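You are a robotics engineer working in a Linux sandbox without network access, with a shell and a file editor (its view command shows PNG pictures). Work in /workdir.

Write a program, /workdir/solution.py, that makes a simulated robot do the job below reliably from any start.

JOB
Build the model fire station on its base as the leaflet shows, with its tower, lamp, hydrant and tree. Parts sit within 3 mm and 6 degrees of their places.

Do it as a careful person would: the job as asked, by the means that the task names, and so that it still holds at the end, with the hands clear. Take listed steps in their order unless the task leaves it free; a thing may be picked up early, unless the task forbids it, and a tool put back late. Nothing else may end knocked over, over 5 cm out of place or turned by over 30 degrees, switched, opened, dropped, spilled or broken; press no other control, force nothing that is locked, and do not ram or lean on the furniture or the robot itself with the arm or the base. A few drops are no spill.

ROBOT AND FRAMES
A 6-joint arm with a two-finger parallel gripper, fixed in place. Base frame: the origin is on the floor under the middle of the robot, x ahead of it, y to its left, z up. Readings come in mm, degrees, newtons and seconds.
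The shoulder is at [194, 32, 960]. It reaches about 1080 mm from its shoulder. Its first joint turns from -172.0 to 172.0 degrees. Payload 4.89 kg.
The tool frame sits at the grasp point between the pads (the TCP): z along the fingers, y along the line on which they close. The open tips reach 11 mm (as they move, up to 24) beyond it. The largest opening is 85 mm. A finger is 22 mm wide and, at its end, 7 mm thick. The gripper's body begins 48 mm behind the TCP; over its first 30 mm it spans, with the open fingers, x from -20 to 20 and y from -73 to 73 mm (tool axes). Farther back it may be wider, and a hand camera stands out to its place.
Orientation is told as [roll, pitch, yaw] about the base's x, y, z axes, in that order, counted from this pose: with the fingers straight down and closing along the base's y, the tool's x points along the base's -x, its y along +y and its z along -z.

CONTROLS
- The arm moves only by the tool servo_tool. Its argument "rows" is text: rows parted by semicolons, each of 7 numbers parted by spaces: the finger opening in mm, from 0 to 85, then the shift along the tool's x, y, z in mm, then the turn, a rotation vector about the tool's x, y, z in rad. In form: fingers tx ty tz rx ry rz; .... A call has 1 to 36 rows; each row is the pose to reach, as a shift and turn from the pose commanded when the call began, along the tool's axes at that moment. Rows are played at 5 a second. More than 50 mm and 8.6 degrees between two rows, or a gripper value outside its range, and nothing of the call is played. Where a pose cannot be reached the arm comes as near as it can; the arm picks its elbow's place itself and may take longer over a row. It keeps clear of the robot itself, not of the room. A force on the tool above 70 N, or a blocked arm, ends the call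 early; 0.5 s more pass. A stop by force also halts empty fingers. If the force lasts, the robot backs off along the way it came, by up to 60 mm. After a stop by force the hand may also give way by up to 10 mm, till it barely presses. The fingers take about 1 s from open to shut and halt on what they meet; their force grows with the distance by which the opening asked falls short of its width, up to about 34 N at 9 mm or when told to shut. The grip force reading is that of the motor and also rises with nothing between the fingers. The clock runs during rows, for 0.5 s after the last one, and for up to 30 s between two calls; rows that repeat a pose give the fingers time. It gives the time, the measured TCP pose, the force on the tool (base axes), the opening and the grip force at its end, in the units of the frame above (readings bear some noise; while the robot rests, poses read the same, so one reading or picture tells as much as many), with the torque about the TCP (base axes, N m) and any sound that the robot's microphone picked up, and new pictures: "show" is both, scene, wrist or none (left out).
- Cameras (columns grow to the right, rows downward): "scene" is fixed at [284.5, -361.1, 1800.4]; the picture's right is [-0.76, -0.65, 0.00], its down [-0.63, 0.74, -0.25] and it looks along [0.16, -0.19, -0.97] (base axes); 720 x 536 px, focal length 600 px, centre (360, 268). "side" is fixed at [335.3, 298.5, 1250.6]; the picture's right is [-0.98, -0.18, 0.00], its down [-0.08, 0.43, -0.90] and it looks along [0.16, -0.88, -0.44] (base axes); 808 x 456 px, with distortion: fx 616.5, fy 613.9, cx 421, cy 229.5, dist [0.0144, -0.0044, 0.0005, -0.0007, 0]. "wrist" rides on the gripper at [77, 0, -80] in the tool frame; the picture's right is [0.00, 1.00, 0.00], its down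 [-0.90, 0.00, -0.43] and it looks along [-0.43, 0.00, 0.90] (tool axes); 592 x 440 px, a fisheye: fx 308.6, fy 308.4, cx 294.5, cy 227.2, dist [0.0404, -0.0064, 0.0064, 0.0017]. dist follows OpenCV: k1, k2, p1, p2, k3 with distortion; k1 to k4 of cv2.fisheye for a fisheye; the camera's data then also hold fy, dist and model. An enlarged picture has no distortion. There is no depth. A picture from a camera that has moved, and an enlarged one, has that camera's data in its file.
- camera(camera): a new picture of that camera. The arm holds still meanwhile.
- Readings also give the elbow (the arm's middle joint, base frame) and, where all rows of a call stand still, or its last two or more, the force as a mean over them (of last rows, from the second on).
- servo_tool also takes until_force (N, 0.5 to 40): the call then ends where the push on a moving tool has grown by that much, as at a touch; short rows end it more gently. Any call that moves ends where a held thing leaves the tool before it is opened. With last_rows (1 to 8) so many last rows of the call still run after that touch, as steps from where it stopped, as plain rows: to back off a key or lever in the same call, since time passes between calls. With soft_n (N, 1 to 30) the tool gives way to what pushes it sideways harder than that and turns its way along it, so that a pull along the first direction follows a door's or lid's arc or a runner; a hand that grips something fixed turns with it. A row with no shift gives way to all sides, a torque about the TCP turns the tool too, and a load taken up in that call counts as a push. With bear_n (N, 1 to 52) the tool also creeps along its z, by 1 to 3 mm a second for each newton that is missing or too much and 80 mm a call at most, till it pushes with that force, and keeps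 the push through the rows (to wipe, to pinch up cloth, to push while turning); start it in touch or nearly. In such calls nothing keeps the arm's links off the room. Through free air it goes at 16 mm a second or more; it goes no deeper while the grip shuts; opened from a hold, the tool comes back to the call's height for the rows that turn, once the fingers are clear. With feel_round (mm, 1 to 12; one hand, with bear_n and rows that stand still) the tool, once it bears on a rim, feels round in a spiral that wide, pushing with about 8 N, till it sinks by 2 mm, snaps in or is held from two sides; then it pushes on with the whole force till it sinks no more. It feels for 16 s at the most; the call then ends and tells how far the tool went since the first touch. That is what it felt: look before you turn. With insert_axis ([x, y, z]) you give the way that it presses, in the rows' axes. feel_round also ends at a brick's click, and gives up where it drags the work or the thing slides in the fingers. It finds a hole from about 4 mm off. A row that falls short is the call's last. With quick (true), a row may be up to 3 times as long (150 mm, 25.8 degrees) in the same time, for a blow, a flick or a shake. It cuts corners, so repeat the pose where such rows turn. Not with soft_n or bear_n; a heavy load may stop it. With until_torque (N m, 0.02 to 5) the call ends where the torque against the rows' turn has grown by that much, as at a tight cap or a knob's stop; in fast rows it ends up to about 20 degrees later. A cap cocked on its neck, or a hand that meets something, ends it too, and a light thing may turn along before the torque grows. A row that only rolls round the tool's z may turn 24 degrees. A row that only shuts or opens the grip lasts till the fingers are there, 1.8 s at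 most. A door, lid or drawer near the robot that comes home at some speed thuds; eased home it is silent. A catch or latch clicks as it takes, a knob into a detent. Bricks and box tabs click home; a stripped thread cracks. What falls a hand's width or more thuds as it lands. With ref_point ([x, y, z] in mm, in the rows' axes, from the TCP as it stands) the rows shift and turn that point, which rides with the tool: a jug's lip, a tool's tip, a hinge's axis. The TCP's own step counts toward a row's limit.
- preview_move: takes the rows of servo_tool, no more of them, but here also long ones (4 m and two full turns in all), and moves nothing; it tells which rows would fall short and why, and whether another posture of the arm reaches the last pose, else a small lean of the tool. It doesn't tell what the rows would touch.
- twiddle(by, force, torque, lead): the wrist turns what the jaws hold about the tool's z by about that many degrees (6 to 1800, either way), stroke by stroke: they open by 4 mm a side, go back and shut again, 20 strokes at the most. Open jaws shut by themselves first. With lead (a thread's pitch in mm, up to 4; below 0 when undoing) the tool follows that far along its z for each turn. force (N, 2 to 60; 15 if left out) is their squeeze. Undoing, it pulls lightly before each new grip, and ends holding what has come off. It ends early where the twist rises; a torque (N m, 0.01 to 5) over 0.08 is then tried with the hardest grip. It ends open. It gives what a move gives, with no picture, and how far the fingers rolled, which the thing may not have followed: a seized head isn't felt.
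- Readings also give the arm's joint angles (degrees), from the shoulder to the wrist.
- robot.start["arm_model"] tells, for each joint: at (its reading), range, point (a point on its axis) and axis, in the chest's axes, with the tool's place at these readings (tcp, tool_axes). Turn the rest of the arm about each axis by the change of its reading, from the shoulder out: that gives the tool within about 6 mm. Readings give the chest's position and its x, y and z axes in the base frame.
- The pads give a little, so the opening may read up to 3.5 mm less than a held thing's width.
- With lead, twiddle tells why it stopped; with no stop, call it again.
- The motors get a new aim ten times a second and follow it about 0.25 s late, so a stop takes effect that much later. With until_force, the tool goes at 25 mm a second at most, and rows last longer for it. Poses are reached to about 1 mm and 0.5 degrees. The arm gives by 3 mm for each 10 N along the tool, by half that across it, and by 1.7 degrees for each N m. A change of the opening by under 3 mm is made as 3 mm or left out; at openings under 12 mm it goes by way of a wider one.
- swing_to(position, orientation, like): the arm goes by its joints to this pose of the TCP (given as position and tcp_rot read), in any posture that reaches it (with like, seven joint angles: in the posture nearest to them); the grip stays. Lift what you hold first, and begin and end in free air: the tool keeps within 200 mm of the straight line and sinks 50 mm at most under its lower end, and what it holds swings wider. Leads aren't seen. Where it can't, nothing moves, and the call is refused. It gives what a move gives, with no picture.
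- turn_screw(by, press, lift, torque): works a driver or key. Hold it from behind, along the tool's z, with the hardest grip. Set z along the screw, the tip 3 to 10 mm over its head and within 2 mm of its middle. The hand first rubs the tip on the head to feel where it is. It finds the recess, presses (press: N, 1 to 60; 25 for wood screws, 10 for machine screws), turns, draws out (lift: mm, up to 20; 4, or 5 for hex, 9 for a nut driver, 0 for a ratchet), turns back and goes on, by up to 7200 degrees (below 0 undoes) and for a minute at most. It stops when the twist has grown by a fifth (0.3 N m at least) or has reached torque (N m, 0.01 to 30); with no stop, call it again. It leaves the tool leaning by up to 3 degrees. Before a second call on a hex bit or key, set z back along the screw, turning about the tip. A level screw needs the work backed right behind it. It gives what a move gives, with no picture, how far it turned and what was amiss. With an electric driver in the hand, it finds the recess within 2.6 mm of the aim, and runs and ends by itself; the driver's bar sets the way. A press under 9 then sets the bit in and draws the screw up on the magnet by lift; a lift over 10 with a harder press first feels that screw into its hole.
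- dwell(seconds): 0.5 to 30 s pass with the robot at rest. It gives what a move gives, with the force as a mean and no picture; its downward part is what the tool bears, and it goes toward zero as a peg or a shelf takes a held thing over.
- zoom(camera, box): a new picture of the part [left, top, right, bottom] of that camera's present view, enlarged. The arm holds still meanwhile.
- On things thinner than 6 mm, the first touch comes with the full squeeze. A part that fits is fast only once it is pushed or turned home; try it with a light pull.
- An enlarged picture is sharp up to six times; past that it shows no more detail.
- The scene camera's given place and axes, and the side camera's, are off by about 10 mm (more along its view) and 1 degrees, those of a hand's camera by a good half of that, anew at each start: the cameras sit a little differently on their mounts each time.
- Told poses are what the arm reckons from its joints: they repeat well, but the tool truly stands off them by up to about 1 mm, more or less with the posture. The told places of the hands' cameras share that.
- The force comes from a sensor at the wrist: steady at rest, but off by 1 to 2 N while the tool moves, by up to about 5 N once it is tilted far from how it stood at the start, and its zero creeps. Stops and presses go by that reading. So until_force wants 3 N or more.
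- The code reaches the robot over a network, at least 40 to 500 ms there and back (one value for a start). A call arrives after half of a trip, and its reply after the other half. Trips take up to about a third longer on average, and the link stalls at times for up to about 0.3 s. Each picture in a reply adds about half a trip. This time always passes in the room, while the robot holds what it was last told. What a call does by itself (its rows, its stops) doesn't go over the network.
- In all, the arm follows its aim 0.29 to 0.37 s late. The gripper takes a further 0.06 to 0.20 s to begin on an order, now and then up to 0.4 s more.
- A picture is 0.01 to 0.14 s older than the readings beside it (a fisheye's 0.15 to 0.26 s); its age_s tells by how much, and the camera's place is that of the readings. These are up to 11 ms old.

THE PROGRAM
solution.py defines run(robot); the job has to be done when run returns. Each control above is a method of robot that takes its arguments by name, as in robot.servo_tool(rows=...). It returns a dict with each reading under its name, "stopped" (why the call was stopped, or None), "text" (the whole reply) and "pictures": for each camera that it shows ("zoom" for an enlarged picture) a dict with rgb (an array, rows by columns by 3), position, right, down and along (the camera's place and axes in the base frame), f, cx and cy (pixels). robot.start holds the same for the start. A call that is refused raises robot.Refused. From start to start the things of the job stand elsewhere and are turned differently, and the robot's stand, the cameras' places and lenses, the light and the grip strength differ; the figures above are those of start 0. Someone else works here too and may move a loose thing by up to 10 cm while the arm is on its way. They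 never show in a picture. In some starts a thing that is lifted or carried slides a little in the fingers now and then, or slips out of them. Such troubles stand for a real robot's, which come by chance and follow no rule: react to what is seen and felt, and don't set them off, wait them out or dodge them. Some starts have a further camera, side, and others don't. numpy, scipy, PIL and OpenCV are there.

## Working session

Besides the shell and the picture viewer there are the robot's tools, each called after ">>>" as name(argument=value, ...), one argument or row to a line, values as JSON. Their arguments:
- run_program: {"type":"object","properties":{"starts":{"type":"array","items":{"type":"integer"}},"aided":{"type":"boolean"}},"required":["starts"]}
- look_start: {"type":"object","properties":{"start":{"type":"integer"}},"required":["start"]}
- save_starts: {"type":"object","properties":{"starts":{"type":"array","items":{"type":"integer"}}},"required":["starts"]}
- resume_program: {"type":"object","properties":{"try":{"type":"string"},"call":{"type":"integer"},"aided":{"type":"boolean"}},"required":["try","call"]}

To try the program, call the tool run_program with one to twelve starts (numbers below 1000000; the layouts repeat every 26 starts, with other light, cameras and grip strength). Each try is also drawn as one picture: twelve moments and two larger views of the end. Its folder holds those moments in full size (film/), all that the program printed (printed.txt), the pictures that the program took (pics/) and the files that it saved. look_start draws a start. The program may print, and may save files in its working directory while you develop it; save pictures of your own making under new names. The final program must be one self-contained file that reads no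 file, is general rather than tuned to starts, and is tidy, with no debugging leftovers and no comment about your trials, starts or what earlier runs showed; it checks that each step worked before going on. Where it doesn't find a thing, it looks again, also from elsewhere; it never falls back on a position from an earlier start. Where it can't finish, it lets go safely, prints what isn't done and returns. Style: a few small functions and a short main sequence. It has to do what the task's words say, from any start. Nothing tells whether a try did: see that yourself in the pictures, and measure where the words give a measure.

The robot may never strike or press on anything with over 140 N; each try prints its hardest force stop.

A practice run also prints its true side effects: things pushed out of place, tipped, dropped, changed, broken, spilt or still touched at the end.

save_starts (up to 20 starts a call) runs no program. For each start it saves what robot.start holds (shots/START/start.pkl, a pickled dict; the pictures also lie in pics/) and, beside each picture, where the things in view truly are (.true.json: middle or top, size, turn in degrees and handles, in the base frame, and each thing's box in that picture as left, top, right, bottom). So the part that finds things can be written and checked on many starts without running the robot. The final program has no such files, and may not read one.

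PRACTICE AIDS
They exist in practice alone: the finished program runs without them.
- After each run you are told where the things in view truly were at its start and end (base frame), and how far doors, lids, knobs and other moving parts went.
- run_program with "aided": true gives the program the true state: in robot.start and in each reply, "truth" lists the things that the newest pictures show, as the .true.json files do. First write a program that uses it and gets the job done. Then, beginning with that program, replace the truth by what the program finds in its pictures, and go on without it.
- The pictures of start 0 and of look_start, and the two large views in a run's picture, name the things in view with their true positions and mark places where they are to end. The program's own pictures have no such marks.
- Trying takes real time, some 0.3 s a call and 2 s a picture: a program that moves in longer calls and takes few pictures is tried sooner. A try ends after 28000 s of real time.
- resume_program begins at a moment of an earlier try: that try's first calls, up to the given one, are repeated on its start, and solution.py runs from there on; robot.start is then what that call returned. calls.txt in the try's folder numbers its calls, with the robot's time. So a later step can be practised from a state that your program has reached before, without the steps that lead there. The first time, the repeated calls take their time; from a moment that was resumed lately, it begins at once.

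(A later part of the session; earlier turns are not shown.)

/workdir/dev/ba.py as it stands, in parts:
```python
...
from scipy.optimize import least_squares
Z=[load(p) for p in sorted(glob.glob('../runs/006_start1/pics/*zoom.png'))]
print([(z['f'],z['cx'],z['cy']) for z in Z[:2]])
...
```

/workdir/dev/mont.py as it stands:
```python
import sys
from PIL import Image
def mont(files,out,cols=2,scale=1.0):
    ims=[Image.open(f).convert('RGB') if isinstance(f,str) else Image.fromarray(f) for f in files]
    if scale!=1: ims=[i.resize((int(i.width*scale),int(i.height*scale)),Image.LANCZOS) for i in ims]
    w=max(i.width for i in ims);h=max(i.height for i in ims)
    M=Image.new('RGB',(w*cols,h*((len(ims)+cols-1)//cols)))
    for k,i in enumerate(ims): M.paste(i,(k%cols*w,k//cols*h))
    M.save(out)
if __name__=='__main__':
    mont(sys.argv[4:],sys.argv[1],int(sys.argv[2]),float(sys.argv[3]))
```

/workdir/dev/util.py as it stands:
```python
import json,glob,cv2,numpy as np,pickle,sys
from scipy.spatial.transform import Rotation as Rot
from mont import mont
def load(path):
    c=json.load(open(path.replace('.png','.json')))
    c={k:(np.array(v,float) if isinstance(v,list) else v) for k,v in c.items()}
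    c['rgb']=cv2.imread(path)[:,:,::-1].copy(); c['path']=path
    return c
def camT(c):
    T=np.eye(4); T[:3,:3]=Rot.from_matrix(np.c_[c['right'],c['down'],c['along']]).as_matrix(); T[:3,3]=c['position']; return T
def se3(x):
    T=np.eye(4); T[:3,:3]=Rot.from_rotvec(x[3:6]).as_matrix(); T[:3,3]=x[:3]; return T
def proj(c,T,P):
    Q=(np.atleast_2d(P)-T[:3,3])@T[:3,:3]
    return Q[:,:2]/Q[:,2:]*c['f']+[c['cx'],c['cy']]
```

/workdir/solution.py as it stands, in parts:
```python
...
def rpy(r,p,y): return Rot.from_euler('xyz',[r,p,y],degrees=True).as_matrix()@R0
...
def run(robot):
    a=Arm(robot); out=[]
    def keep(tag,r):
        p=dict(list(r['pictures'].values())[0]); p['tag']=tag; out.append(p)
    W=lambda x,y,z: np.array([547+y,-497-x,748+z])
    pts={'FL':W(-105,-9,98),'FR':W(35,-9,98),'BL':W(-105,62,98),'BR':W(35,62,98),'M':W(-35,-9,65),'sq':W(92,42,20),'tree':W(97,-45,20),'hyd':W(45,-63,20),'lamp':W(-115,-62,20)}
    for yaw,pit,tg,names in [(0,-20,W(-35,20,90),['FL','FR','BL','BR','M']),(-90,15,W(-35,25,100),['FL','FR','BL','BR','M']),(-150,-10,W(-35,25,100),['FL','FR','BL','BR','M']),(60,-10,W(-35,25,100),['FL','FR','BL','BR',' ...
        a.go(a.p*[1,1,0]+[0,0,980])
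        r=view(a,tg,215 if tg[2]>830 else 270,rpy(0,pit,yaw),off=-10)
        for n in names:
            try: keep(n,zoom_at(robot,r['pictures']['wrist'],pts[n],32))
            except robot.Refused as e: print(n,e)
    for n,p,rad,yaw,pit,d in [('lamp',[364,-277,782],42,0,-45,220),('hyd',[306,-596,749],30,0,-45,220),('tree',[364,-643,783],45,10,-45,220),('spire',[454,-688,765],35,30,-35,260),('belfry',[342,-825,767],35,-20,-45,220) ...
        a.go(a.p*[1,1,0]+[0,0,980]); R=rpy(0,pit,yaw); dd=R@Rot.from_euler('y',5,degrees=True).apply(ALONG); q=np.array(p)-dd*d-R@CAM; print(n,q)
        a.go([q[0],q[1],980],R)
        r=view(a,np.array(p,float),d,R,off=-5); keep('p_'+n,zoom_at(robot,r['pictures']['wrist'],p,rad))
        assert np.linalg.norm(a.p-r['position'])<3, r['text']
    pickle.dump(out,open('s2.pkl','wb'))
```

>>> run_program(
  starts=[1],
  aided=true,
)

```text
start 1: the program crashed; ended at 33 s after 42 calls; force stops 0; side effects: none; picture: runs/008_start1/film.png
truly, at the start (base frame, mm): diorama base middle [547.0, -497.0, 803.0], turned -90.0 degrees; long brick wall middle [619.0, -252.0, 790.0], turned -90.0 degrees; short brick wall middle [544.0, -297.0, 790.0], turned -90.0 degrees; short brick wall middle [544.0, -197.0, 790.0], turned -90.0 degrees; red bay door middle [467.0, -297.0, 774.0], turned -90.0 degrees; red bay door middle [467.0, -197.0, 774.0], turned -90.0 degrees; name wall middle [394.0, -432.0, 764.0], turned -90.0 degrees; station roof middle [644.0, -822.0, 761.0], turned 118.0 degrees; hose tower middle [328.0, -530.0, 803.0], turned -176.0 degrees; belfry middle [342.0, -825.0, 767.0], turned -22.0 degrees; green spire middle [454.0, -688.0, 765.0], turned -132.0 degrees; street lamp middle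 [364.0, -277.0, 782.0], turned 146.0 degrees; hydrant middle [306.0, -596.0, 749.0], turned 58.0 degrees; model tree middle [364.0, -643.0, 783.0], turned 55.0 degrees; black work board middle [489.0, -497.0, 749.0], turned -90.0 degrees; leaflet middle [796.0, -455.0, 873.0], turned -92.0 degrees
truly, at the end (base frame, mm): diorama base middle [547.0, -497.0, 803.0], turned -90.0 degrees; long brick wall middle [619.0, -252.0, 790.0], turned -90.0 degrees; short brick wall middle [544.0, -297.0, 790.0], turned -90.0 degrees; short brick wall middle [544.0, -197.0, 790.0], turned -90.0 degrees; red bay door middle [467.0, -297.0, 774.0], turned -90.0 degrees; red bay door middle [467.0, -197.0, 774.0], turned -90.0 degrees; name wall middle [394.0, -432.0, 764.0], turned -90.0 degrees; station roof middle [644.0, -822.0, 761.0], turned 118.0 degrees; hose tower middle [328.0, -530.0, 803.0], turned -176.0 degrees; belfry middle [342.0, -825.0, 767.0], turned -22.0 degrees; green spire middle [454.0, -688.0, 765.0], turned -132.0 degrees; street lamp middle [364.0, -277.0, 782.0], turned 146.0 degrees; hydrant middle [306.0, -596.0, 749.0], turned 58.0 degrees; model tree middle [364.0, -643.0, 783.0], turned 55.0 degrees; leaflet middle [796.0, -455.0, 873.0], turned -92.0 degrees; black work board middle [489.0, -497.0, 749.0], turned -90.0 degrees
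lamp [ 274.7822333  -277.          870.99397673]
Traceback (most recent call last):
  File "solution.py", line 54, in run
    assert np.linalg.norm(a.p-r['position'])<3, r['text']
           ^^^^^^^^^^^^^^^^^^^^^^^^^^^^^^^^^^^
AssertionError: clock: 32.1
position: [633.0, -550.4, 961.0]
tcp_rot: [-2.2, -20.3, 132.0]
ft_force: [0.3, -0.4, 1.1]
ft_torque: [-0.02, 0.01, -0.02]
grip_width: 85.2
grasp_force: 0.1
joint angles: [-53.6, 70.7, 0.0, 1.2, 51.5, 89.7, 174.7]
elbow: [303.0, -318.9, 1100.9]
out of reach, approached as far as the arm can: row 2 (row 2: joint 3, 6 at its end (1 is at the shoulder); short by 37.0 mm and 0.0 degrees)
joints allow a turn about the tool's z of: [0.0, -350.0]
chest position: [-0.1, 0.1, 960.1]
chest axes: [[1.0, 0.0, 0.0], [0.0, 1.0, 0.0], [0.0, 0.0, 1.0]]
```

```bash
cd /workdir/dev && python3 - <<'E'
from util import *
L=pickle.load(open('../runs/008_start1/s2.pkl','rb'))
print([(i,l['tag']) for i,l in enumerate(L)])
mont([L[i]['rgb'][96:496,96:496].copy() for i in (0,1,2,3,4,5,6,7,8,9,20,21,22,23)]+[cv2.resize(l['rgb'],(400,400),interpolation=cv2.INTER_AREA) for l in L[-7:-1]],'v.png',5,1)
E
```

```text
Traceback (most recent call last):
  File "<stdin>", line 2, in <module>
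FileNotFoundError: [Errno 2] No such file or directory: '../runs/008_start1/s2.pkl'
```

View /workdir/dev/v.png

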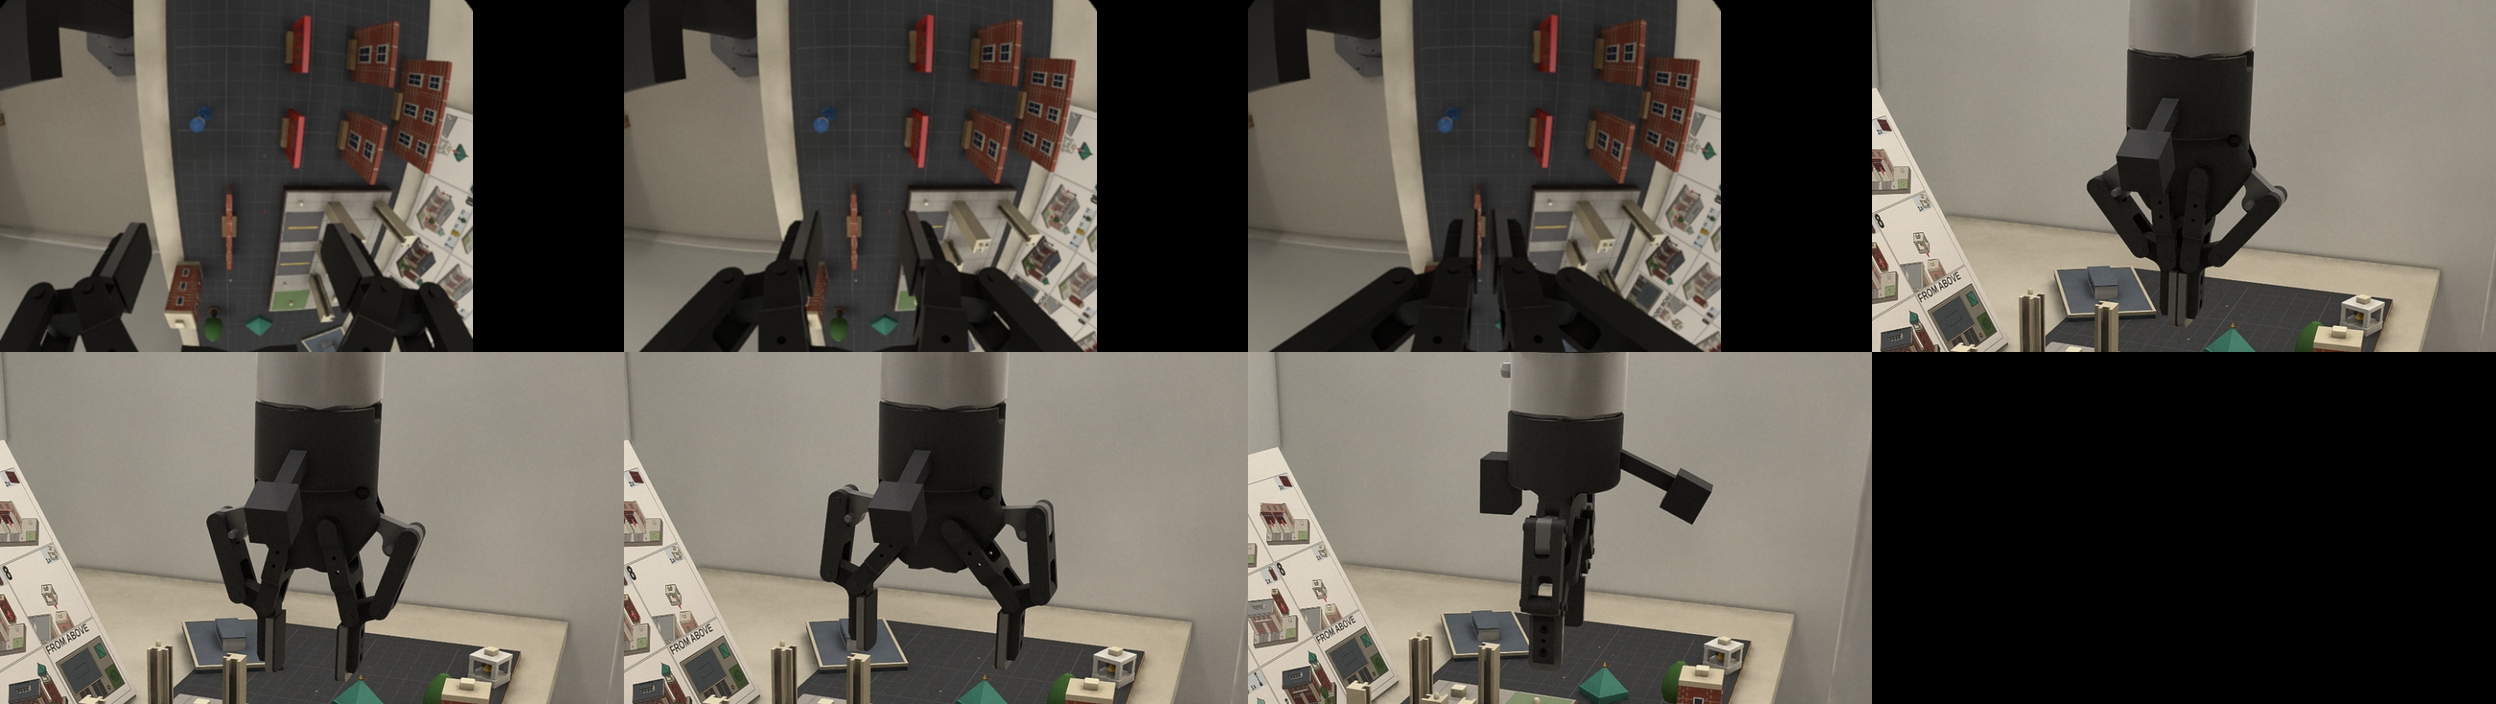

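```bash
cd /workdir && python3 - <<'E'
s=open('solution.py').read()
s=s.replace("(-150,-10,W(-35,25,100),['FL','FR','BL','BR','M']),","(-150,-10,W(-35,25,100),['FL','FR','BL','BR','M']),(-45,0,W(-35,25,100),[]),")
s=s.replace("            except robot.Refused as e: print(n,e)\n","            except robot.Refused as e: print(n,e)\n        print(r['joint angles'],ik(np.array(r['position']),rpy(*r['tcp_rot'])))\n        assert np.linalg.norm(a.p-r['position'])<3, r['text']\n")
s=s.replace("out.append(p)\n","out.append(p); pickle.dump(out,open('s2.pkl','wb'))\n")
s+='''
def ik(p,R):
    C=p-242*R[:,2]-[60,0,960]
    j1=np.arctan2(C[1],C[0])-np.arcsin(134/np.hypot(*C[:2]))
    n=np.array([-np.sin(j1),np.cos(j1),0]); w=np.cross(n,R[:,2]); w/=np.linalg.norm(w)
    D=np.linalg.norm(C-134*n+100*w)
    return np.degrees([j1,np.arccos((D*D-425**2-392**2)/2/425/392),np.arctan2(-w@R[:,1],w@R[:,0])]).round(1)
'''
open('solution.py','w').write(s)
E
```

```text
(no output)
```

>>> run_program(
  starts=[1],
  aided=true,
)

```text
start 1: the program crashed; ended at 47 s after 48 calls; force stops 0; side effects: none; picture: runs/009_start1/film.png
truly, at the start (base frame, mm): diorama base middle [547.0, -497.0, 803.0], turned -90.0 degrees; long brick wall middle [619.0, -252.0, 790.0], turned -90.0 degrees; short brick wall middle [544.0, -297.0, 790.0], turned -90.0 degrees; short brick wall middle [544.0, -197.0, 790.0], turned -90.0 degrees; red bay door middle [467.0, -297.0, 774.0], turned -90.0 degrees; red bay door middle [467.0, -197.0, 774.0], turned -90.0 degrees; name wall middle [394.0, -432.0, 764.0], turned -90.0 degrees; station roof middle [644.0, -822.0, 761.0], turned 118.0 degrees; hose tower middle [328.0, -530.0, 803.0], turned -176.0 degrees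; belfry middle [342.0, -825.0, 767.0], turned -22.0 degrees; green spire middle [454.0, -688.0, 765.0], turned -132.0 degrees; street lamp middle [364.0, -277.0, 782.0], turned 146.0 degrees; hydrant middle [306.0, -596.0, 749.0], turned 58.0 degrees; model tree middle [364.0, -643.0, 783.0], turned 55.0 degrees; black work board middle [489.0, -497.0, 749.0], turned -90.0 degrees; leaflet middle [796.0, -455.0, 873.0], turned -92.0 degrees
truly, at the end (base frame, mm): diorama base middle [547.0, -497.0, 803.0], turned -90.0 degrees; long brick wall middle [619.0, -252.0, 790.0], turned -90.0 degrees; short brick wall middle [544.0, -297.0, 790.0], turned -90.0 degrees; short brick wall middle [544.0, -197.0, 790.0], turned -90.0 degrees; red bay door middle [467.0, -297.0, 774.0], turned -90.0 degrees; red bay door middle [467.0, -197.0, 774.0], turned -90.0 degrees; name wall middle [394.0, -432.0, 764.0], turned -90.0 degrees; station roof middle [644.0, -822.0, 761.0], turned 118.0 degrees; hose tower middle [328.0, -530.0, 803.0], turned -176.0 degrees; belfry middle [342.0, -825.0, 767.0], turned -22.0 degrees; green spire middle [454.0, -688.0, 765.0], turned -132.0 degrees; street lamp middle [364.0, -277.0, 782.0], turned 146.0 degrees; hydrant middle [306.0, -596.0, 749.0], turned 58.0 degrees; model tree middle [364.0, -643.0, 783.0], turned 55.0 degrees; black work board middle [489.0, -497.0, 749.0], turned -90.0 degrees
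[-61.9, 20.8, 0.0, 96.9, 127.2, 72.5, -60.5] [-61.9  96.9 -60.4]
[-58.5, 40.4, 0.0, 58.6, 86.0, 82.1, 30.5] [-58.5  58.7  30.4]
[-49.6, 30.4, 0.0, 75.6, 104.3, 99.8, 100.6] [-49.6  75.7 100.7]
[-53.0, 31.2, 0.0, 74.6, 105.6, 90.0, -8.0] [-53.   74.6  -8. ]
[-56.7, 29.7, 0.0, 75.9, 101.0, 81.1, -117.1] [ -56.7   75.8 -117.1]
[-72.7, 52.7, 0.0, 39.5, 71.1, 68.5, -136.9] [ -72.7   39.4 -136.9]
[-83.4, 7.0, 0.0, 116.0, 127.8, 55.2, -81.9] [-83.4 116.  -81.9]
lamp [ 274.7822333  -277.          870.99397673]
hyd [ 216.7822333  -596.          837.99397673]
Traceback (most recent call last):
  File "solution.py", line 56, in run
    assert np.linalg.norm(a.p-r['position'])<3, r['text']
           ^^^^^^^^^^^^^^^^^^^^^^^^^^^^^^^^^^^
AssertionError: clock: 46.7
position: [262.8, -343.8, 968.6]
tcp_rot: [-0.1, -45.0, 0.1]
ft_force: [0.3, -1.0, -0.3]
ft_torque: [0.16, 0.01, 0.1]
grip_width: 85.2
grasp_force: 0.1
joint angles: [-107.6, -15.7, 0.0, 136.4, 104.0, 47.6, -114.2]
elbow: [101.0, 107.0, 1368.9]
out of reach, approached as far as the arm can: row 1 (row 1: the arm would meet the robot's body; short by 24.0 mm and 0.0 degrees)
joints allow a turn about the tool's z of: [0.0, -60.0]
chest position: [-0.1, 0.1, 960.1]
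chest axes: [[1.0, 0.0, 0.0], [0.0, 1.0, 0.0], [0.0, 0.0, 1.0]]
```

```bash
cd /workdir/dev && python3 - <<'E'
from util import *
L=pickle.load(open('../runs/009_start1/s2.pkl','rb'))
print([(i,l['tag']) for i,l in enumerate(L)])
mont([L[i]['rgb'][96:496,96:496].copy() for i in (0,1,2,3,4,5,6,7,8,9,20,21,22,23)]+[cv2.resize(l['rgb'],(400,400),interpolation=cv2.INTER_AREA) for l in L[-7:-1]],'v.png',5,1)
E
```

```text
[(0, 'FL'), (1, 'FR'), (2, 'BL'), (3, 'BR'), (4, 'M'), (5, 'FL'), (6, 'FR'), (7, 'BL'), (8, 'BR'), (9, 'M'), (10, 'FL'), (11, 'FR'), (12, 'BL'), (13, 'BR'), (14, 'M'), (15, 'FL'), (16, 'FR'), (17, 'BL'), (18, 'BR'), (19, 'M'), (20, 'sq'), (21, 'tree'), (22, 'hyd'), (23, 'lamp'), (24, 'hyd'), (25, 'tree'), (26, 'p_lamp'), (27, 'p_hyd')]
```

```bash
cd /workdir/dev && python3 - <<'E'
from util import *
L=pickle.load(open('../runs/009_start1/s2.pkl','rb'))
mont([L[i]['rgb'][96:496,96:496].copy() for i in (0,3,4,5,6,20,21,22,23)]+[cv2.resize(L[26]['rgb'],(400,400),interpolation=cv2.INTER_AREA)],'v.png',5,.9)
E
```

```text
(no output)
```

View /workdir/dev/v.png

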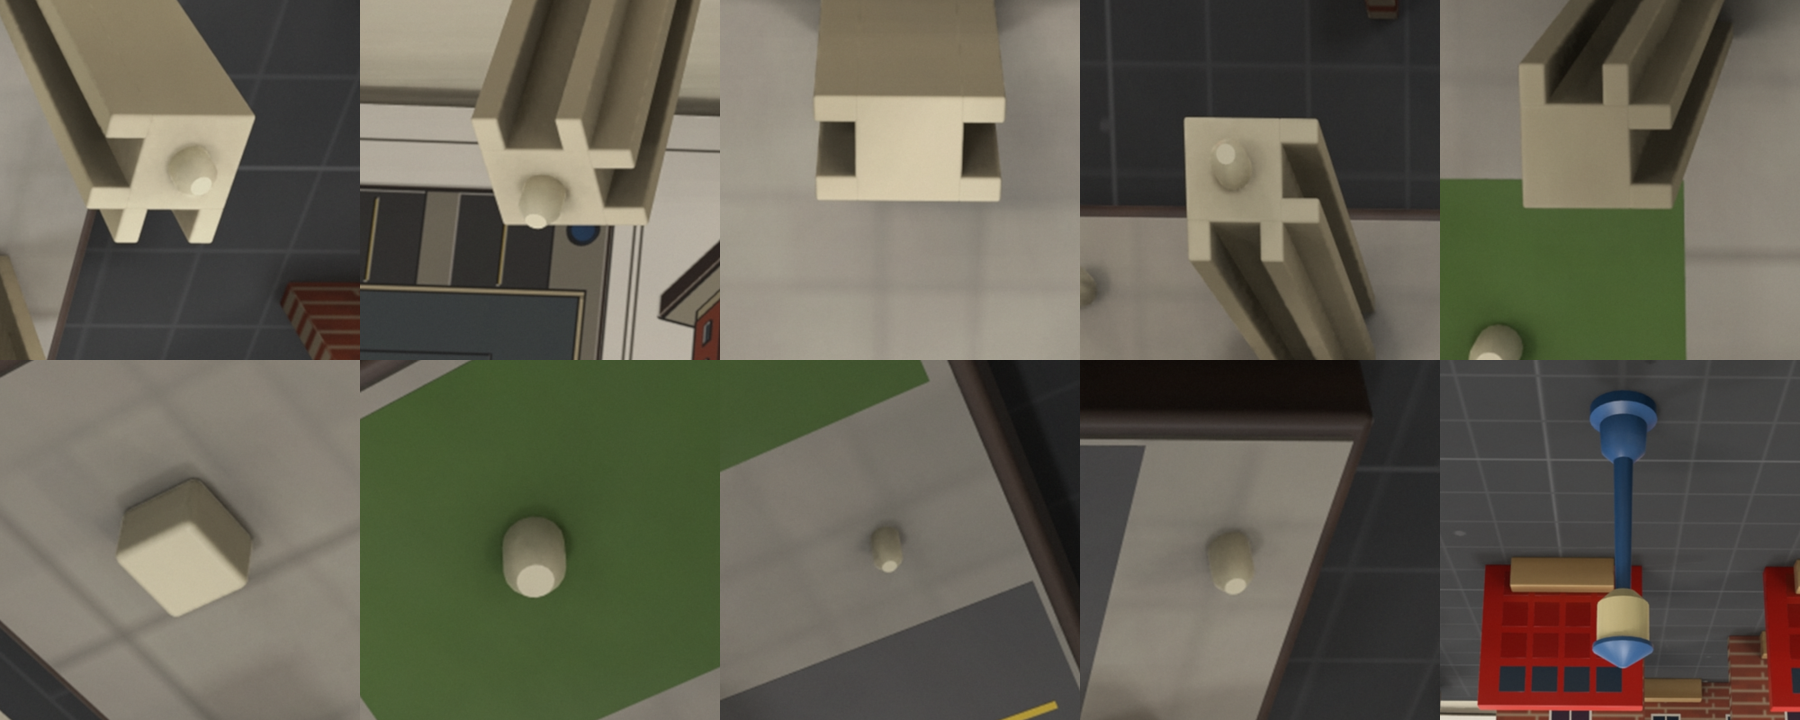

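```bash
cd /workdir/dev && cat > rect.py <<'E'
from util import *
Z=[load(p) for p in sorted(glob.glob('../runs/006_start1/pics/*zoom.png'))]
L=pickle.load(open('../runs/009_start1/s2.pkl','rb'))
he=se3(np.load('he1.npy'))
TB=se3([547,-497,748,0,0,-np.pi/2])
def rect(c,T,xs,ys,z):
    X,Y=np.meshgrid(xs,ys); P=np.c_[X.ravel(),Y.ravel(),np.full(X.size,z)]@T[:3,:3].T+T[:3,3]
    uv=proj(c,camT(c)@he,P).astype(np.float32)-.5
    return cv2.remap(c['rgb'],uv[:,0].reshape(X.shape),uv[:,1].reshape(X.shape),cv2.INTER_LINEAR)
def grid(im,xs,ys,step):
    im=im.copy()
    for v in np.arange(np.ceil(xs[0]/step)*step,xs[-1],step):
        u=int(round((v-xs[0])/(xs[1]-xs[0]))); im[::4,u]=(0,255,255); cv2.putText(im,'%g'%v,(u+2,12),0,.4,(255,0,255),1)
    for v in np.arange(np.ceil(ys[-1]/step)*step,ys[0],step):
        u=int(round((v-ys[0])/(ys[1]-ys[0]))); im[u,::4]=(0,255,255); cv2.putText(im,'%g'%v,(0,u-2),0,.4,(255,0,255),1)
    return im
if __name__=='__main__':
  for name,xs,ys,zs in [('lawn',np.arange(60,135,.5),np.arange(-40,-88,-.5),np.arange(10,22,.5)),('FR',np.arange(24,46,.25),np.arange(2,-20,-.25),np.arange(95,108,.5)),('M',np.arange(-50,-20,.25),np.arange(2,-20,-.25),np.arange(62,74,.5))]:
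    v=[]
    for z in zs:
        I=np.array([rect(c,TB,xs,ys,z).astype(float) for c in Z[:9]]); I/=I.mean((1,2,3),keepdims=True); v.append(I.std(0).mean())
    print(name,zs[np.argmin(v)])
  xs,ys=np.arange(-135,135,.2),np.arange(90,-90,-.2)
  a=grid(np.median([rect(c,TB,xs,ys,16) for c in Z[:9]],0).astype(np.uint8),xs,ys,10)
  xs,ys=np.arange(-125,55,.1333),np.arange(80,-25,-.1333)
  b=grid(np.median([rect(c,TB,xs,ys,102) for c in Z[:9]],0).astype(np.uint8),xs,ys,10)
  cv2.imwrite('v.png',np.vstack([a[:,:1350],b[:,:1350]])[:,:,::-1])
E
python3 rect.py
```

```text
lawn 19.0
FR 103.0
M 71.0
```

View /workdir/dev/v.png

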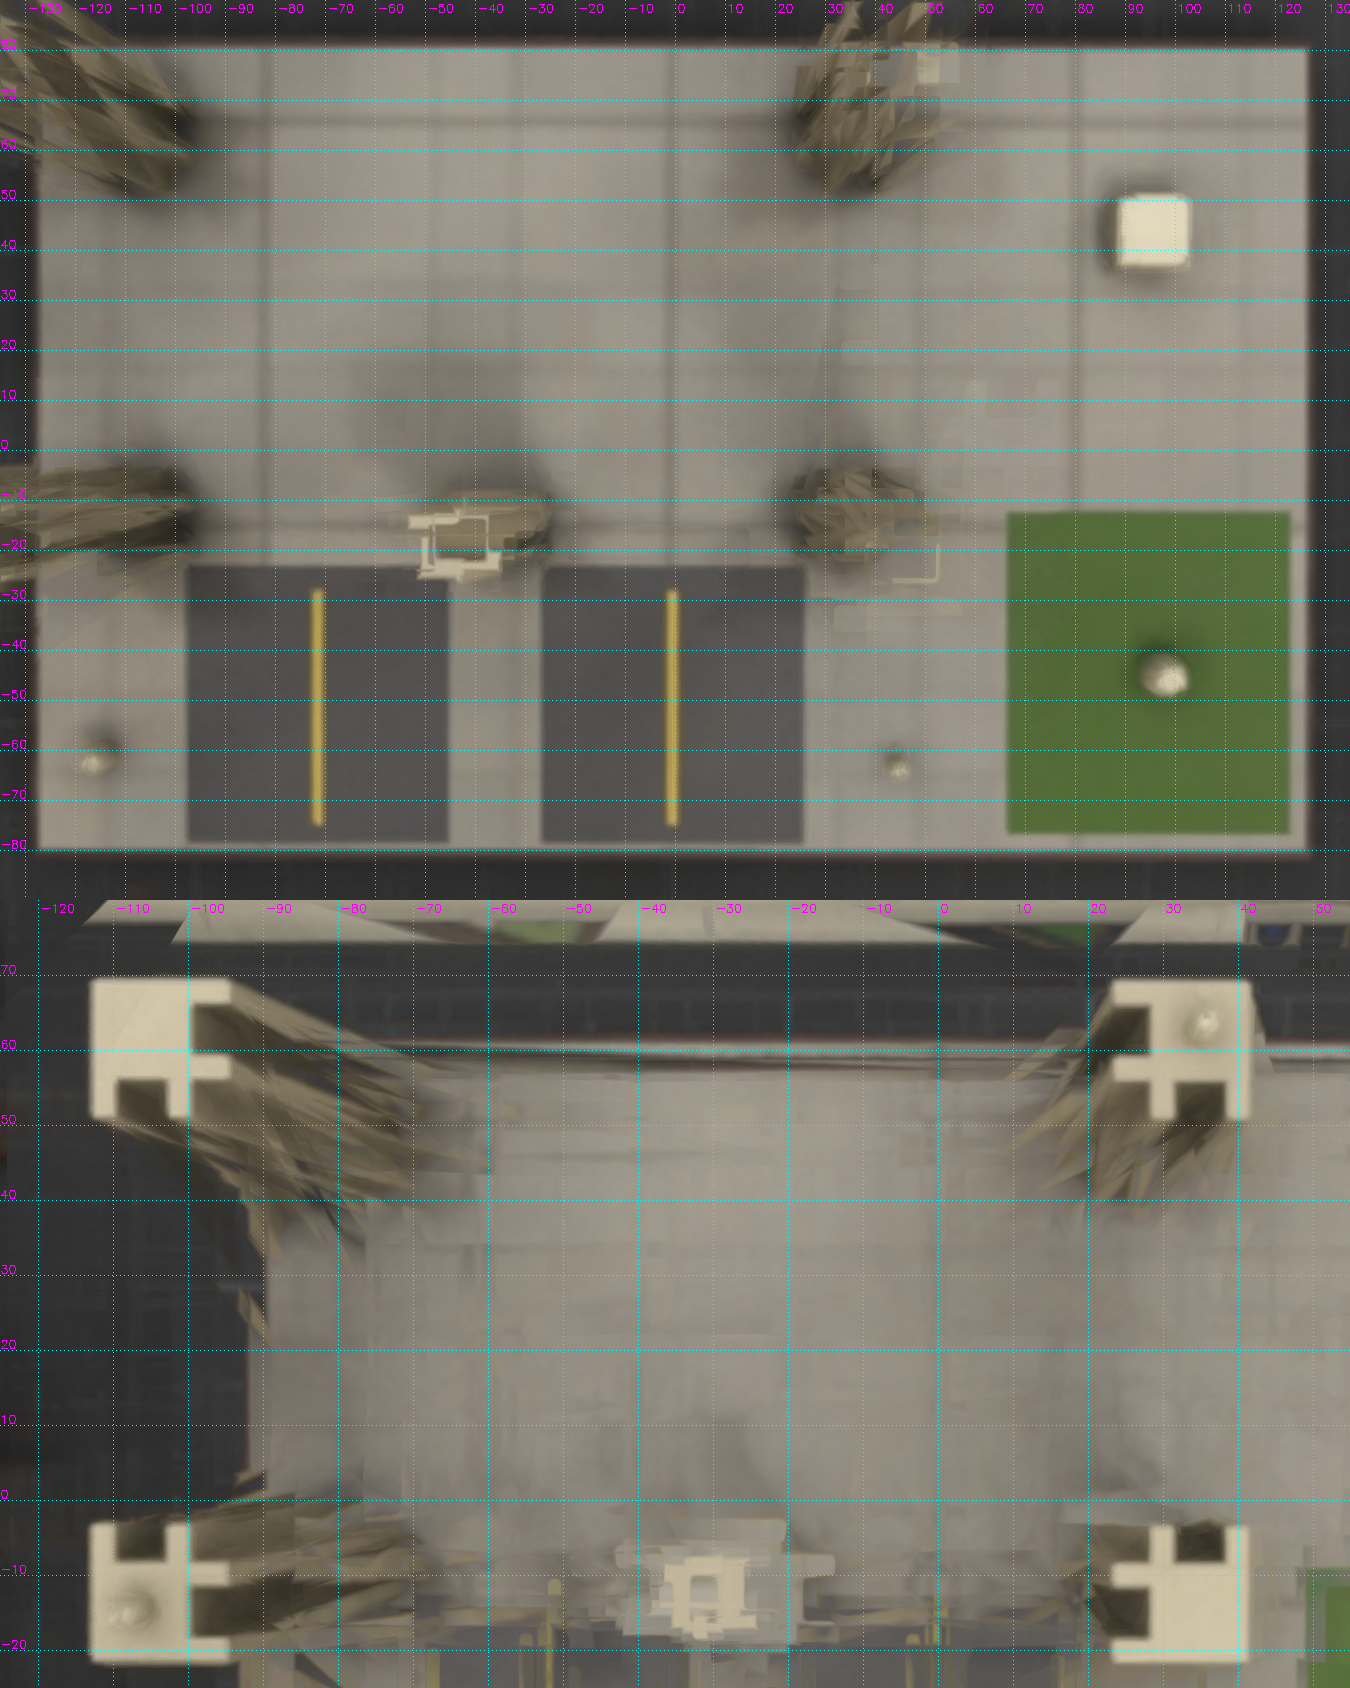

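```bash
mkdir -p /workdir/src && cd /workdir/src && cat > a_geom.py <<'E'
"""Builds the model fire station: each part is found by fitting its shape to pictures,
picked, measured again in the fingers, lined up over its place and eased home."""
import itertools

import cv2
import numpy as np
from scipy.spatial import ConvexHull
from scipy.spatial.transform import Rotation


class Trouble(Exception):
    """A step did not work out."""


# ---------------------------------------------------------------- poses (4 x 4, mm, degrees)

def pose(xyz=(0, 0, 0), roll=0, pitch=0, yaw=0):
    T = np.eye(4)
    T[:3, :3] = Rotation.from_euler("xyz", [roll, pitch, yaw], degrees=True).as_matrix()
    T[:3, 3] = xyz
    return T


def twist(x):
    """The pose for a shift and a rotation vector."""
    T = np.eye(4)
    T[:3, :3], T[:3, 3] = cv2.Rodrigues(np.array(x[3:6], float))[0], x[:3]
    return T


def untwist(T):
    return np.r_[T[:3, 3], Rotation.from_matrix(T[:3, :3]).as_rotvec()]


def apply(T, points):
    return np.asarray(points) @ T[:3, :3].T + T[:3, 3]


def moved(T, shift):
    T = T.copy()
    T[:3, 3] += shift
    return T


def unit(v):
    return v / (np.linalg.norm(v, axis=-1, keepdims=True) + 1e-12)


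def wrap(angle, period=360):
    return (angle + period / 2) % period - period / 2


def heading(T):
    return np.degrees(np.arctan2(T[1, 0], T[0, 0]))


def lean(T):
    return np.degrees(np.arccos(np.clip(T[2, 2], -1, 1)))


inv, norm = np.linalg.inv, np.linalg.norm
UP = np.array([0., 0., 1.])


# ---------------------------------------------------------------- shapes

def block(colour, size, heights, at=(0, 0), taper=1):
    """A box (or a tapering one) as a list of one convex solid."""
    return [(colour, np.array([[at[0] + i * k * size[0] / 2, at[1] + j * k * size[1] / 2, z]
                               for z, k in zip(heights, (1, taper)) for i in (-1, 1) for j in (-1, 1)]))]


def turned(colour, *profiles, at=(0, 0)):
    """One convex solid of revolution for each profile (radius, height, radius, height, ...)."""
    angles = np.arange(20) * np.pi / 10
    return [(colour, np.array([[at[0] + r * np.cos(a), at[1] + r * np.sin(a), z]
                               for r, z in np.reshape(profile, (-1, 2)) for a in angles]))
            for profile in profiles]


class Shape:
    """A union of convex solids, with points along its edges and over its skin."""

    def __init__(self, solids, spacing=1.5):
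        hulls = [ConvexHull(corners) for _, corners in solids]
        planes = [np.unique(h.equations.round(6), axis=0) for h in hulls]
        self.solids, self.planes = solids, np.vstack(planes)
        self.first = np.cumsum([0] + [len(p) for p in planes[:-1]])
        self.owner = np.repeat(np.arange(len(hulls)), [len(p) for p in planes])
        self.colours = np.array([colour for colour, _ in solids])
        self.corners = np.vstack([corners for _, corners in solids])
        self.low, self.high = self.corners.min(0), self.corners.max(0)
        self.middle = (self.low + self.high) / 2
        self.radius = norm(self.corners - self.middle, axis=1).max()
        self.edges = np.array([row for h in hulls for row in self.edge_points(h, spacing)]).transpose(1, 0, 2)

    @staticmethod
    def edge_points(hull, spacing):
        """Rows of (point, direction, normal of one face, normal of the other)."""
        normals = hull.equations[:, :3]
        for face, side in np.argwhere(hull.neighbors > np.arange(len(normals))[:, None]):
            other = hull.neighbors[face, side]
            a, b = hull.points[np.delete(hull.simplices[face], side)]
            if normals[face] @ normals[other] < .9999 and norm(b - a) > .45:
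                count = max(1, round(norm(b - a) / spacing))
                for k in range(count):
                    yield a + (b - a) * (k + .5) / count, unit(b - a), normals[face], normals[other]

    def cast(self, eye, rays):
        """How far each ray from the eye runs before it meets the shape, and the plane it meets."""
        slope = rays @ self.planes[:, :3].T + 1e-12
        reach = -(self.planes[:, :3] @ eye + self.planes[:, 3]) / slope
        enter = np.maximum.reduceat(np.where(slope < 0, reach, 0), self.first, axis=1)
        leave = np.minimum.reduceat(np.where(slope > 0, reach, 1e6), self.first, axis=1)
        depth = np.where(enter < leave, enter, 1e6).min(1)
        return depth, np.argmax(reach == depth[:, None], axis=1)

    def outline(self, eye):
        """The edge points that show from the eye, their directions, and the colours left and right."""
        point, along, one, two = self.edges
        facing = [((eye - point) * n).sum(1) > 0 for n in (one, two)]
        keep = (facing[0] != facing[1]) | (facing[0] & ((one * two).sum(1) < .8))
        point, along = point[keep], along[keep]
        aside = .12 * unit(np.cross(point - eye, along))
        (d1, p1), (d2, p2) = (self.cast(eye, unit(point + s * aside - eye)) for s in (-1, 1))
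        c1, c2 = (np.where(d < 1e5, self.colours[self.owner[p]], "") for d, p in ((d1, p1), (d2, p2)))
        differs = (c1 != c2) | (abs(d1 - d2) > 3) | ((self.planes[p1, :3] * self.planes[p2, :3]).sum(1) < .8)
        keep = differs & (abs(np.minimum(d1, d2) - norm(point - eye, axis=1)) < 2.5)
        keep &= np.where(d1 < d2, c1, c2) != "dull"
        return point[keep], along[keep], c1[keep], c2[keep]
E
cat > /workdir/dev/geo.py <<'E'
import sys; sys.path.insert(0,'/workdir/src')
from a_geom import *
from util import load,camT,glob,pickle,mont
import time
OFF=-.5
class View:
    def __init__(s,c):
        s.told=camT(c); s.f=c['f']; s.c=np.array([c['cx'],c['cy']])+OFF; s.rgb=c['rgb']
        s.im=cv2.GaussianBlur(c['rgb'].astype(np.float32),(0,0),.9); s.tag=c.get('tag')
    def px(s,Q): return Q[...,:2]/Q[...,2:]*s.f+s.c
def samp(im,uv): 
    uv=uv.astype(np.float32); return cv2.remap(im,uv[...,0],uv[...,1],cv2.INTER_LINEAR,borderMode=cv2.BORDER_REPLICATE)
def match(shape,v,M,reach):
    """M: model->cam. returns model points, plane normals in the cam frame, weights"""
    P,A,c1,c2=shape.outline(inv(M)[:3,3])
    Q=apply(M,P); uv=v.px(Q); h,w=v.im.shape[:2]
    k=(Q[:,2]>20)&(uv>3).all(1)&(uv<[w-4,h-4]).all(1); P,A,Q,uv=P[k],A[k],Q[k],uv[k]
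    if len(P)==0: return P,P,np.zeros(0),uv,uv
    t=unit(v.px(Q+.1*A@M[:3,:3].T)-uv); n=t[:,::-1]*[-1,1]
    L=max(2.5,reach*v.f/np.median(Q[:,2])); s=np.arange(-np.ceil(L)-1,np.ceil(L)+1.1,.5)
    prof=sum(samp(v.im,uv[:,None]+s[:,None]*n[:,None]+o*t[:,None]) for o in(-1.5,0,1.5))/3
    g=norm(np.gradient(prof,.5,axis=1),axis=2)
    peak=(g[:,1:-1]>=g[:,:-2])&(g[:,1:-1]>g[:,2:])
    sc=peak*g[:,1:-1]/(g[:,1:-1]+8)*np.exp(-(s[1:-1]/L)**2)
    i=sc.argmax(1)+1; r=np.arange(len(i)); a,b,c=g[r,i-1],g[r,i],g[r,i+1]
    hit=uv+n*(s[i]+.25*np.clip((a-c)/(a-2*b+c-1e-6),-1,1))[:,None]
    N=unit(np.cross(np.c_[(hit-v.c)/v.f,np.ones(len(i))],np.c_[t,np.zeros(len(i))]))
    return P,N,(sc.max(1)>0)*(b>2)*b/(b+8),uv,hit
def jac(P,N,M):
    Nm=N@M[:3,:3]; return (apply(M,P)*N).sum(1),np.c_[Nm,np.cross(P,Nm)]
def fit(shape,views,T,X,reaches=(3,2,1,.6,.6),prior=(1e3,)*3+(1e3,)*3):
    T0=T.copy()
    for reach in reaches:
        ms=[match(shape,v,inv(v.told@X)@T,reach) for v in views]
        for it in range(4):
            H=np.diag(1/np.array(prior)**2.); g=H@untwist(inv(T0)@T)
            for v,(P,N,w,_,_) in zip(views,ms):
                r,J=jac(P,N,inv(v.told@X)@T); w=w/(1+(r/(.3*reach))**2)**2
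                H+=J.T*w@J; g+=J.T*w@r
            T=T@twist(-np.linalg.solve(H,g))
    return T,ms
def draw(shape,v,M,scale=1):
    P,N,w,uv,hit=match(shape,v,M,.6); im=cv2.resize(v.rgb,None,fx=scale,fy=scale,interpolation=cv2.INTER_CUBIC)
    for p,ww in zip(uv,w): cv2.circle(im,tuple(np.round(((p+.5)*scale-.5)*16).astype(int)),14,(0,255,0) if ww>0 else (255,0,255),-1,cv2.LINE_AA,4)
    return im
def geofit(build,p,groups,X,fixed=(),rounds=(2,1.2,.8,.6,.5,.5),prior=(1e3,)*6,spacing=1.5):
    """groups: list of [T,views]; fits the parameters p (dict) and one pose per group"""
    from scipy.spatial import cKDTree
    names=[k for k in p if k not in fixed]; T0=[g[0].copy() for g in groups]
    for reach in rounds:
        sol=build(p); sh=Shape(sol,spacing); V=np.vstack([c for _,c in sol])
        dV=np.array([(np.vstack([c for _,c in build({**p,k:p[k]+.01})])-V)/.01 for k in names])
        pts=[];dP=[];o=0
        for _,c in sol:
            h=ConvexHull(c); nr=h.equations[:,:3]
            for face,side in np.argwhere(h.neighbors>np.arange(len(nr))[:,None]):
                i,j=np.delete(h.simplices[face],side); a,b=c[i],c[j]
                if nr[face]@nr[h.neighbors[face,side]]<.9999 and norm(b-a)>.45:
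                    n=max(1,round(norm(b-a)/spacing))
                    for k in range(n):
                        f=(k+.5)/n; pts.append(a+(b-a)*f); dP.append(dV[:,o+i]*(1-f)+dV[:,o+j]*f)
            o+=len(c)
        tree=cKDTree(pts); dP=np.array(dP)
        ms=[[match(sh,v,inv(v.told@X)@T,reach) for v in vs] for T,vs in groups]
        n=len(names); dp=np.zeros(n)
        for it in range(4):
            H=np.eye(n+6*len(groups))*.05; g=np.zeros(len(H)); g[:n]=.05*dp; R=[]
            for gi,(T,vs) in enumerate(groups):
                idx=np.r_[:n,n+6*gi:n+6*gi+6]; pr=np.diag(1/np.array(prior)**2.)
                H[np.ix_(idx[n:],idx[n:])]+=pr; g[idx[n:]]+=pr@untwist(inv(T0[gi])@T)
                for v,(P,N,w,_,_) in zip(vs,ms[gi]):
                    if not len(P): continue
                    D=dP[tree.query(P)[1]]; M=inv(v.told@X)@T
                    r,J=jac(P+np.einsum('pkc,k->pc',D,dp),N,M); R.append(r[w>0]); w=w/(1+(r/(.3*reach))**2)**2*(v.f/1000)
                    J=np.c_[np.einsum('pkc,pc->pk',D,J[:,:3]),J]
                    H[np.ix_(idx,idx)]+=J.T*w@J; g[idx]+=J.T*w@r
            d=-np.linalg.solve(H,g); dp+=d[:n]
            for gi,gr in enumerate(groups): gr[0]=gr[0]@twist(d[n+6*gi:n+6*gi+6])
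        for k,x in zip(names,dp): p[k]+=x
    sd=np.sqrt(np.diag(inv(H))[:n])*.15
    print('median |r| %.3f'%np.median(abs(np.concatenate(R))),' '.join('%s=%.2f%s'%(k,p[k],'?' if s>.2 else '') for k,s in zip(names,sd)))
    return Shape(build(p),spacing)
E
cat > /workdir/dev/geo_base.py <<'E'
from geo import *
from types import SimpleNamespace as NS
Z=[View(load(p)) for p in sorted(glob.glob('../runs/006_start1/pics/*zoom.png'))]
L=[View(c) for c in pickle.load(open('../runs/009_start1/s2.pkl','rb'))]
X=twist(np.load('he1.npy'))
p=dict(z=18.,px=253.,py=160.,l0=66.3,l1=123.,l2=-76.7,l3=-12.3,rw=52.5,r0=-78.5,r1=-23.,yw=2.2,y0=-75.,y1=-28.,cx=-35.6,hx=70.5,fy=-15.,by=63.,core=13.2,fl=3.,fd=5.,top=102.,mid=70.,mw=13.2,
 sx=95.,sy=44.,sw=14.,sh=25.,pr=3.,ph=106.5,pt=1.3,pe=109.5,tx=97.,ty=-44.5,tr=4.,th=26.,tt=2.3,te=29.,hx_=44.5,hy=-62.,hr=2.,hh=22.5,ht=.9,he=25.,lx=-114.5,ly=-61.,lr=3.,lh=25.,lt=1.3,le=28.,dz=.1,dz2=.2)
def build(p):
    q=NS(**p); z=q.z
    S=block('dull',(256,164),(0,z-.3))+block('paving',(q.px,q.py),(z-.3,z))+block('green',(q.l1-q.l0,q.l3-q.l2),(z-.2,z+q.dz),((q.l0+q.l1)/2,(q.l2+q.l3)/2))
    for s in(-1,1):
        S+=block('road',(q.rw,q.r1-q.r0),(z-.2,z+q.dz),(q.cx+s*q.hx/2,(q.r0+q.r1)/2))+block('yellow',(q.yw,q.y1-q.y0),(z-.1,z+q.dz2),(q.cx+s*q.hx/2,(q.y0+q.y1)/2))
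    def post(x,y,top,dirs,w):
        S=block('cream',(w,q.core),(z,top),(x,y))
        for dx,dy in dirs:
            for s in(-1,1):
                a=(w+q.fd)/2; b=s*(q.core-q.fl)/2
                S+=block('cream',(q.fd,q.fl) if dx else (q.fl,q.fd),(z,top),(x+dx*a+abs(dy)*b,y+dy*a+abs(dx)*b))
        return S
    for s in(-1,1):
        S+=post(q.cx+s*q.hx,q.fy,q.top,[(-s,0),(0,1)],q.core)+post(q.cx+s*q.hx,q.by,q.top,[(-s,0),(0,-1)],q.core)
    S+=post(q.cx,q.fy,q.mid,[(1,0),(-1,0)],q.mw)+block('cream',(q.sw,q.sw),(z,q.sh),(q.sx,q.sy))
    for at in((q.cx-q.hx,q.fy),(q.cx+q.hx,q.by)): S+=turned('cream',(q.pr,q.top,q.pr,q.ph,q.pt,q.pe),at=at)
    S+=turned('cream',(q.tr,z,q.tr,q.th,q.tt,q.te),at=(q.tx,q.ty))+turned('cream',(q.hr,z,q.hr,q.hh,q.ht,q.he),at=(q.hx_,q.hy))+turned('cream',(q.lr,z,q.lr,q.lh,q.lt,q.le),at=(q.lx,q.ly))
    return S
TB=pose([547,-497,749],yaw=-90)
t=time.time(); sh=Shape(build(p),2.); print(time.time()-t,sh.edges.shape,sh.planes.shape)
G=[[v] for v in Z[:9]]+[L[0:5],L[5:10],L[10:15],L[15:20],L[20:23],L[23:26]]
pr=(5,5,5,.001,.001,.001)
groups=[[fit(sh,vs,TB,X,(2.5,1.5,.8),pr)[0],vs] for vs in G]; print(time.time()-t)
sh=geofit(build,p,groups,X,fixed=('z','dz','dz2'),rounds=(1.5,1,.7,.5,.5),prior=pr,spacing=2.)
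for T,vs in groups: d=untwist(inv(TB)@T); print(d[:3].round(2),np.degrees(d[3:]).round(2))
mont([draw(sh,v,inv(v.told@X)@T)[96:496,96:496] for T,vs in (groups[9],groups[13],groups[14]) for v in vs][:9],'v.png',5,1)
E
cd /workdir/dev && time python3 geo_base.py
```

```text
0.09528326988220215 (4, 7804, 3) (408, 4)
7.127515077590942
median |r| 0.104 px=252.31 py=159.54 l0=66.55 l1=123.09 l2=-76.74 l3=-12.14 rw=52.37 r0=-78.65 r1=-23.15 yw=1.89 y0=-74.68 y1=-28.11 cx=-35.25 hx=70.59 fy=-15.07 by=62.56 core=13.22 fl=3.16 fd=4.95 top=102.55 mid=70.05 mw=13.32 sx=95.52 sy=43.33 sw=13.91 sh=25.74 pr=2.88 ph=105.31 pt=0.79? pe=109.25? tx=96.88 ty=-44.44 tr=4.05 th=23.55 tt=2.49 te=26.00 hx_=44.19 hy=-62.35 hr=2.27 hh=19.84? ht=0.91 he=25.02? lx=-114.04 ly=-61.19 lr=2.73 lh=26.16 lt=0.94? le=27.80?
[-0.35  0.06 -1.27] [ 0.02  0.01 -0.03]
[-0.73  0.82 -1.12] [ 0.01  0.06 -0.05]
[-0.76  0.1  -1.43] [ 0.02  0.04 -0.02]
[-0.57  0.28 -1.15] [ 0.02  0.04 -0.03]
[-0.35  0.27 -1.27] [ 0.04  0.04 -0.03]
[-0.05  0.23 -1.31] [ 0.01  0.03 -0.04]
[-0.74  0.3  -1.03] [ 0.01  0.04 -0.02]
[-0.4   0.11 -1.32] [ 0.01  0.02 -0.02]
[-0.62  0.07 -1.15] [ 0.02  0.03 -0.04]
[-0.19  0.62 -1.35] [-0.01  0.03 -0.06]
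[-0.05 -0.28 -1.81] [-0.    0.03 -0.06]
[-0.12 -0.43 -1.73] [ 0.02  0.06 -0.06]
[-0.78 -0.04 -1.86] [-0.    0.02 -0.07]
[-2.    1.1  -1.21] [-0.    0.01 -0.03]
[-0.37  1.84 -1.42] [-0.01  0.04 -0.04]
real	0m24.340s
user	0m41.837s
sys	0m3.537s
```

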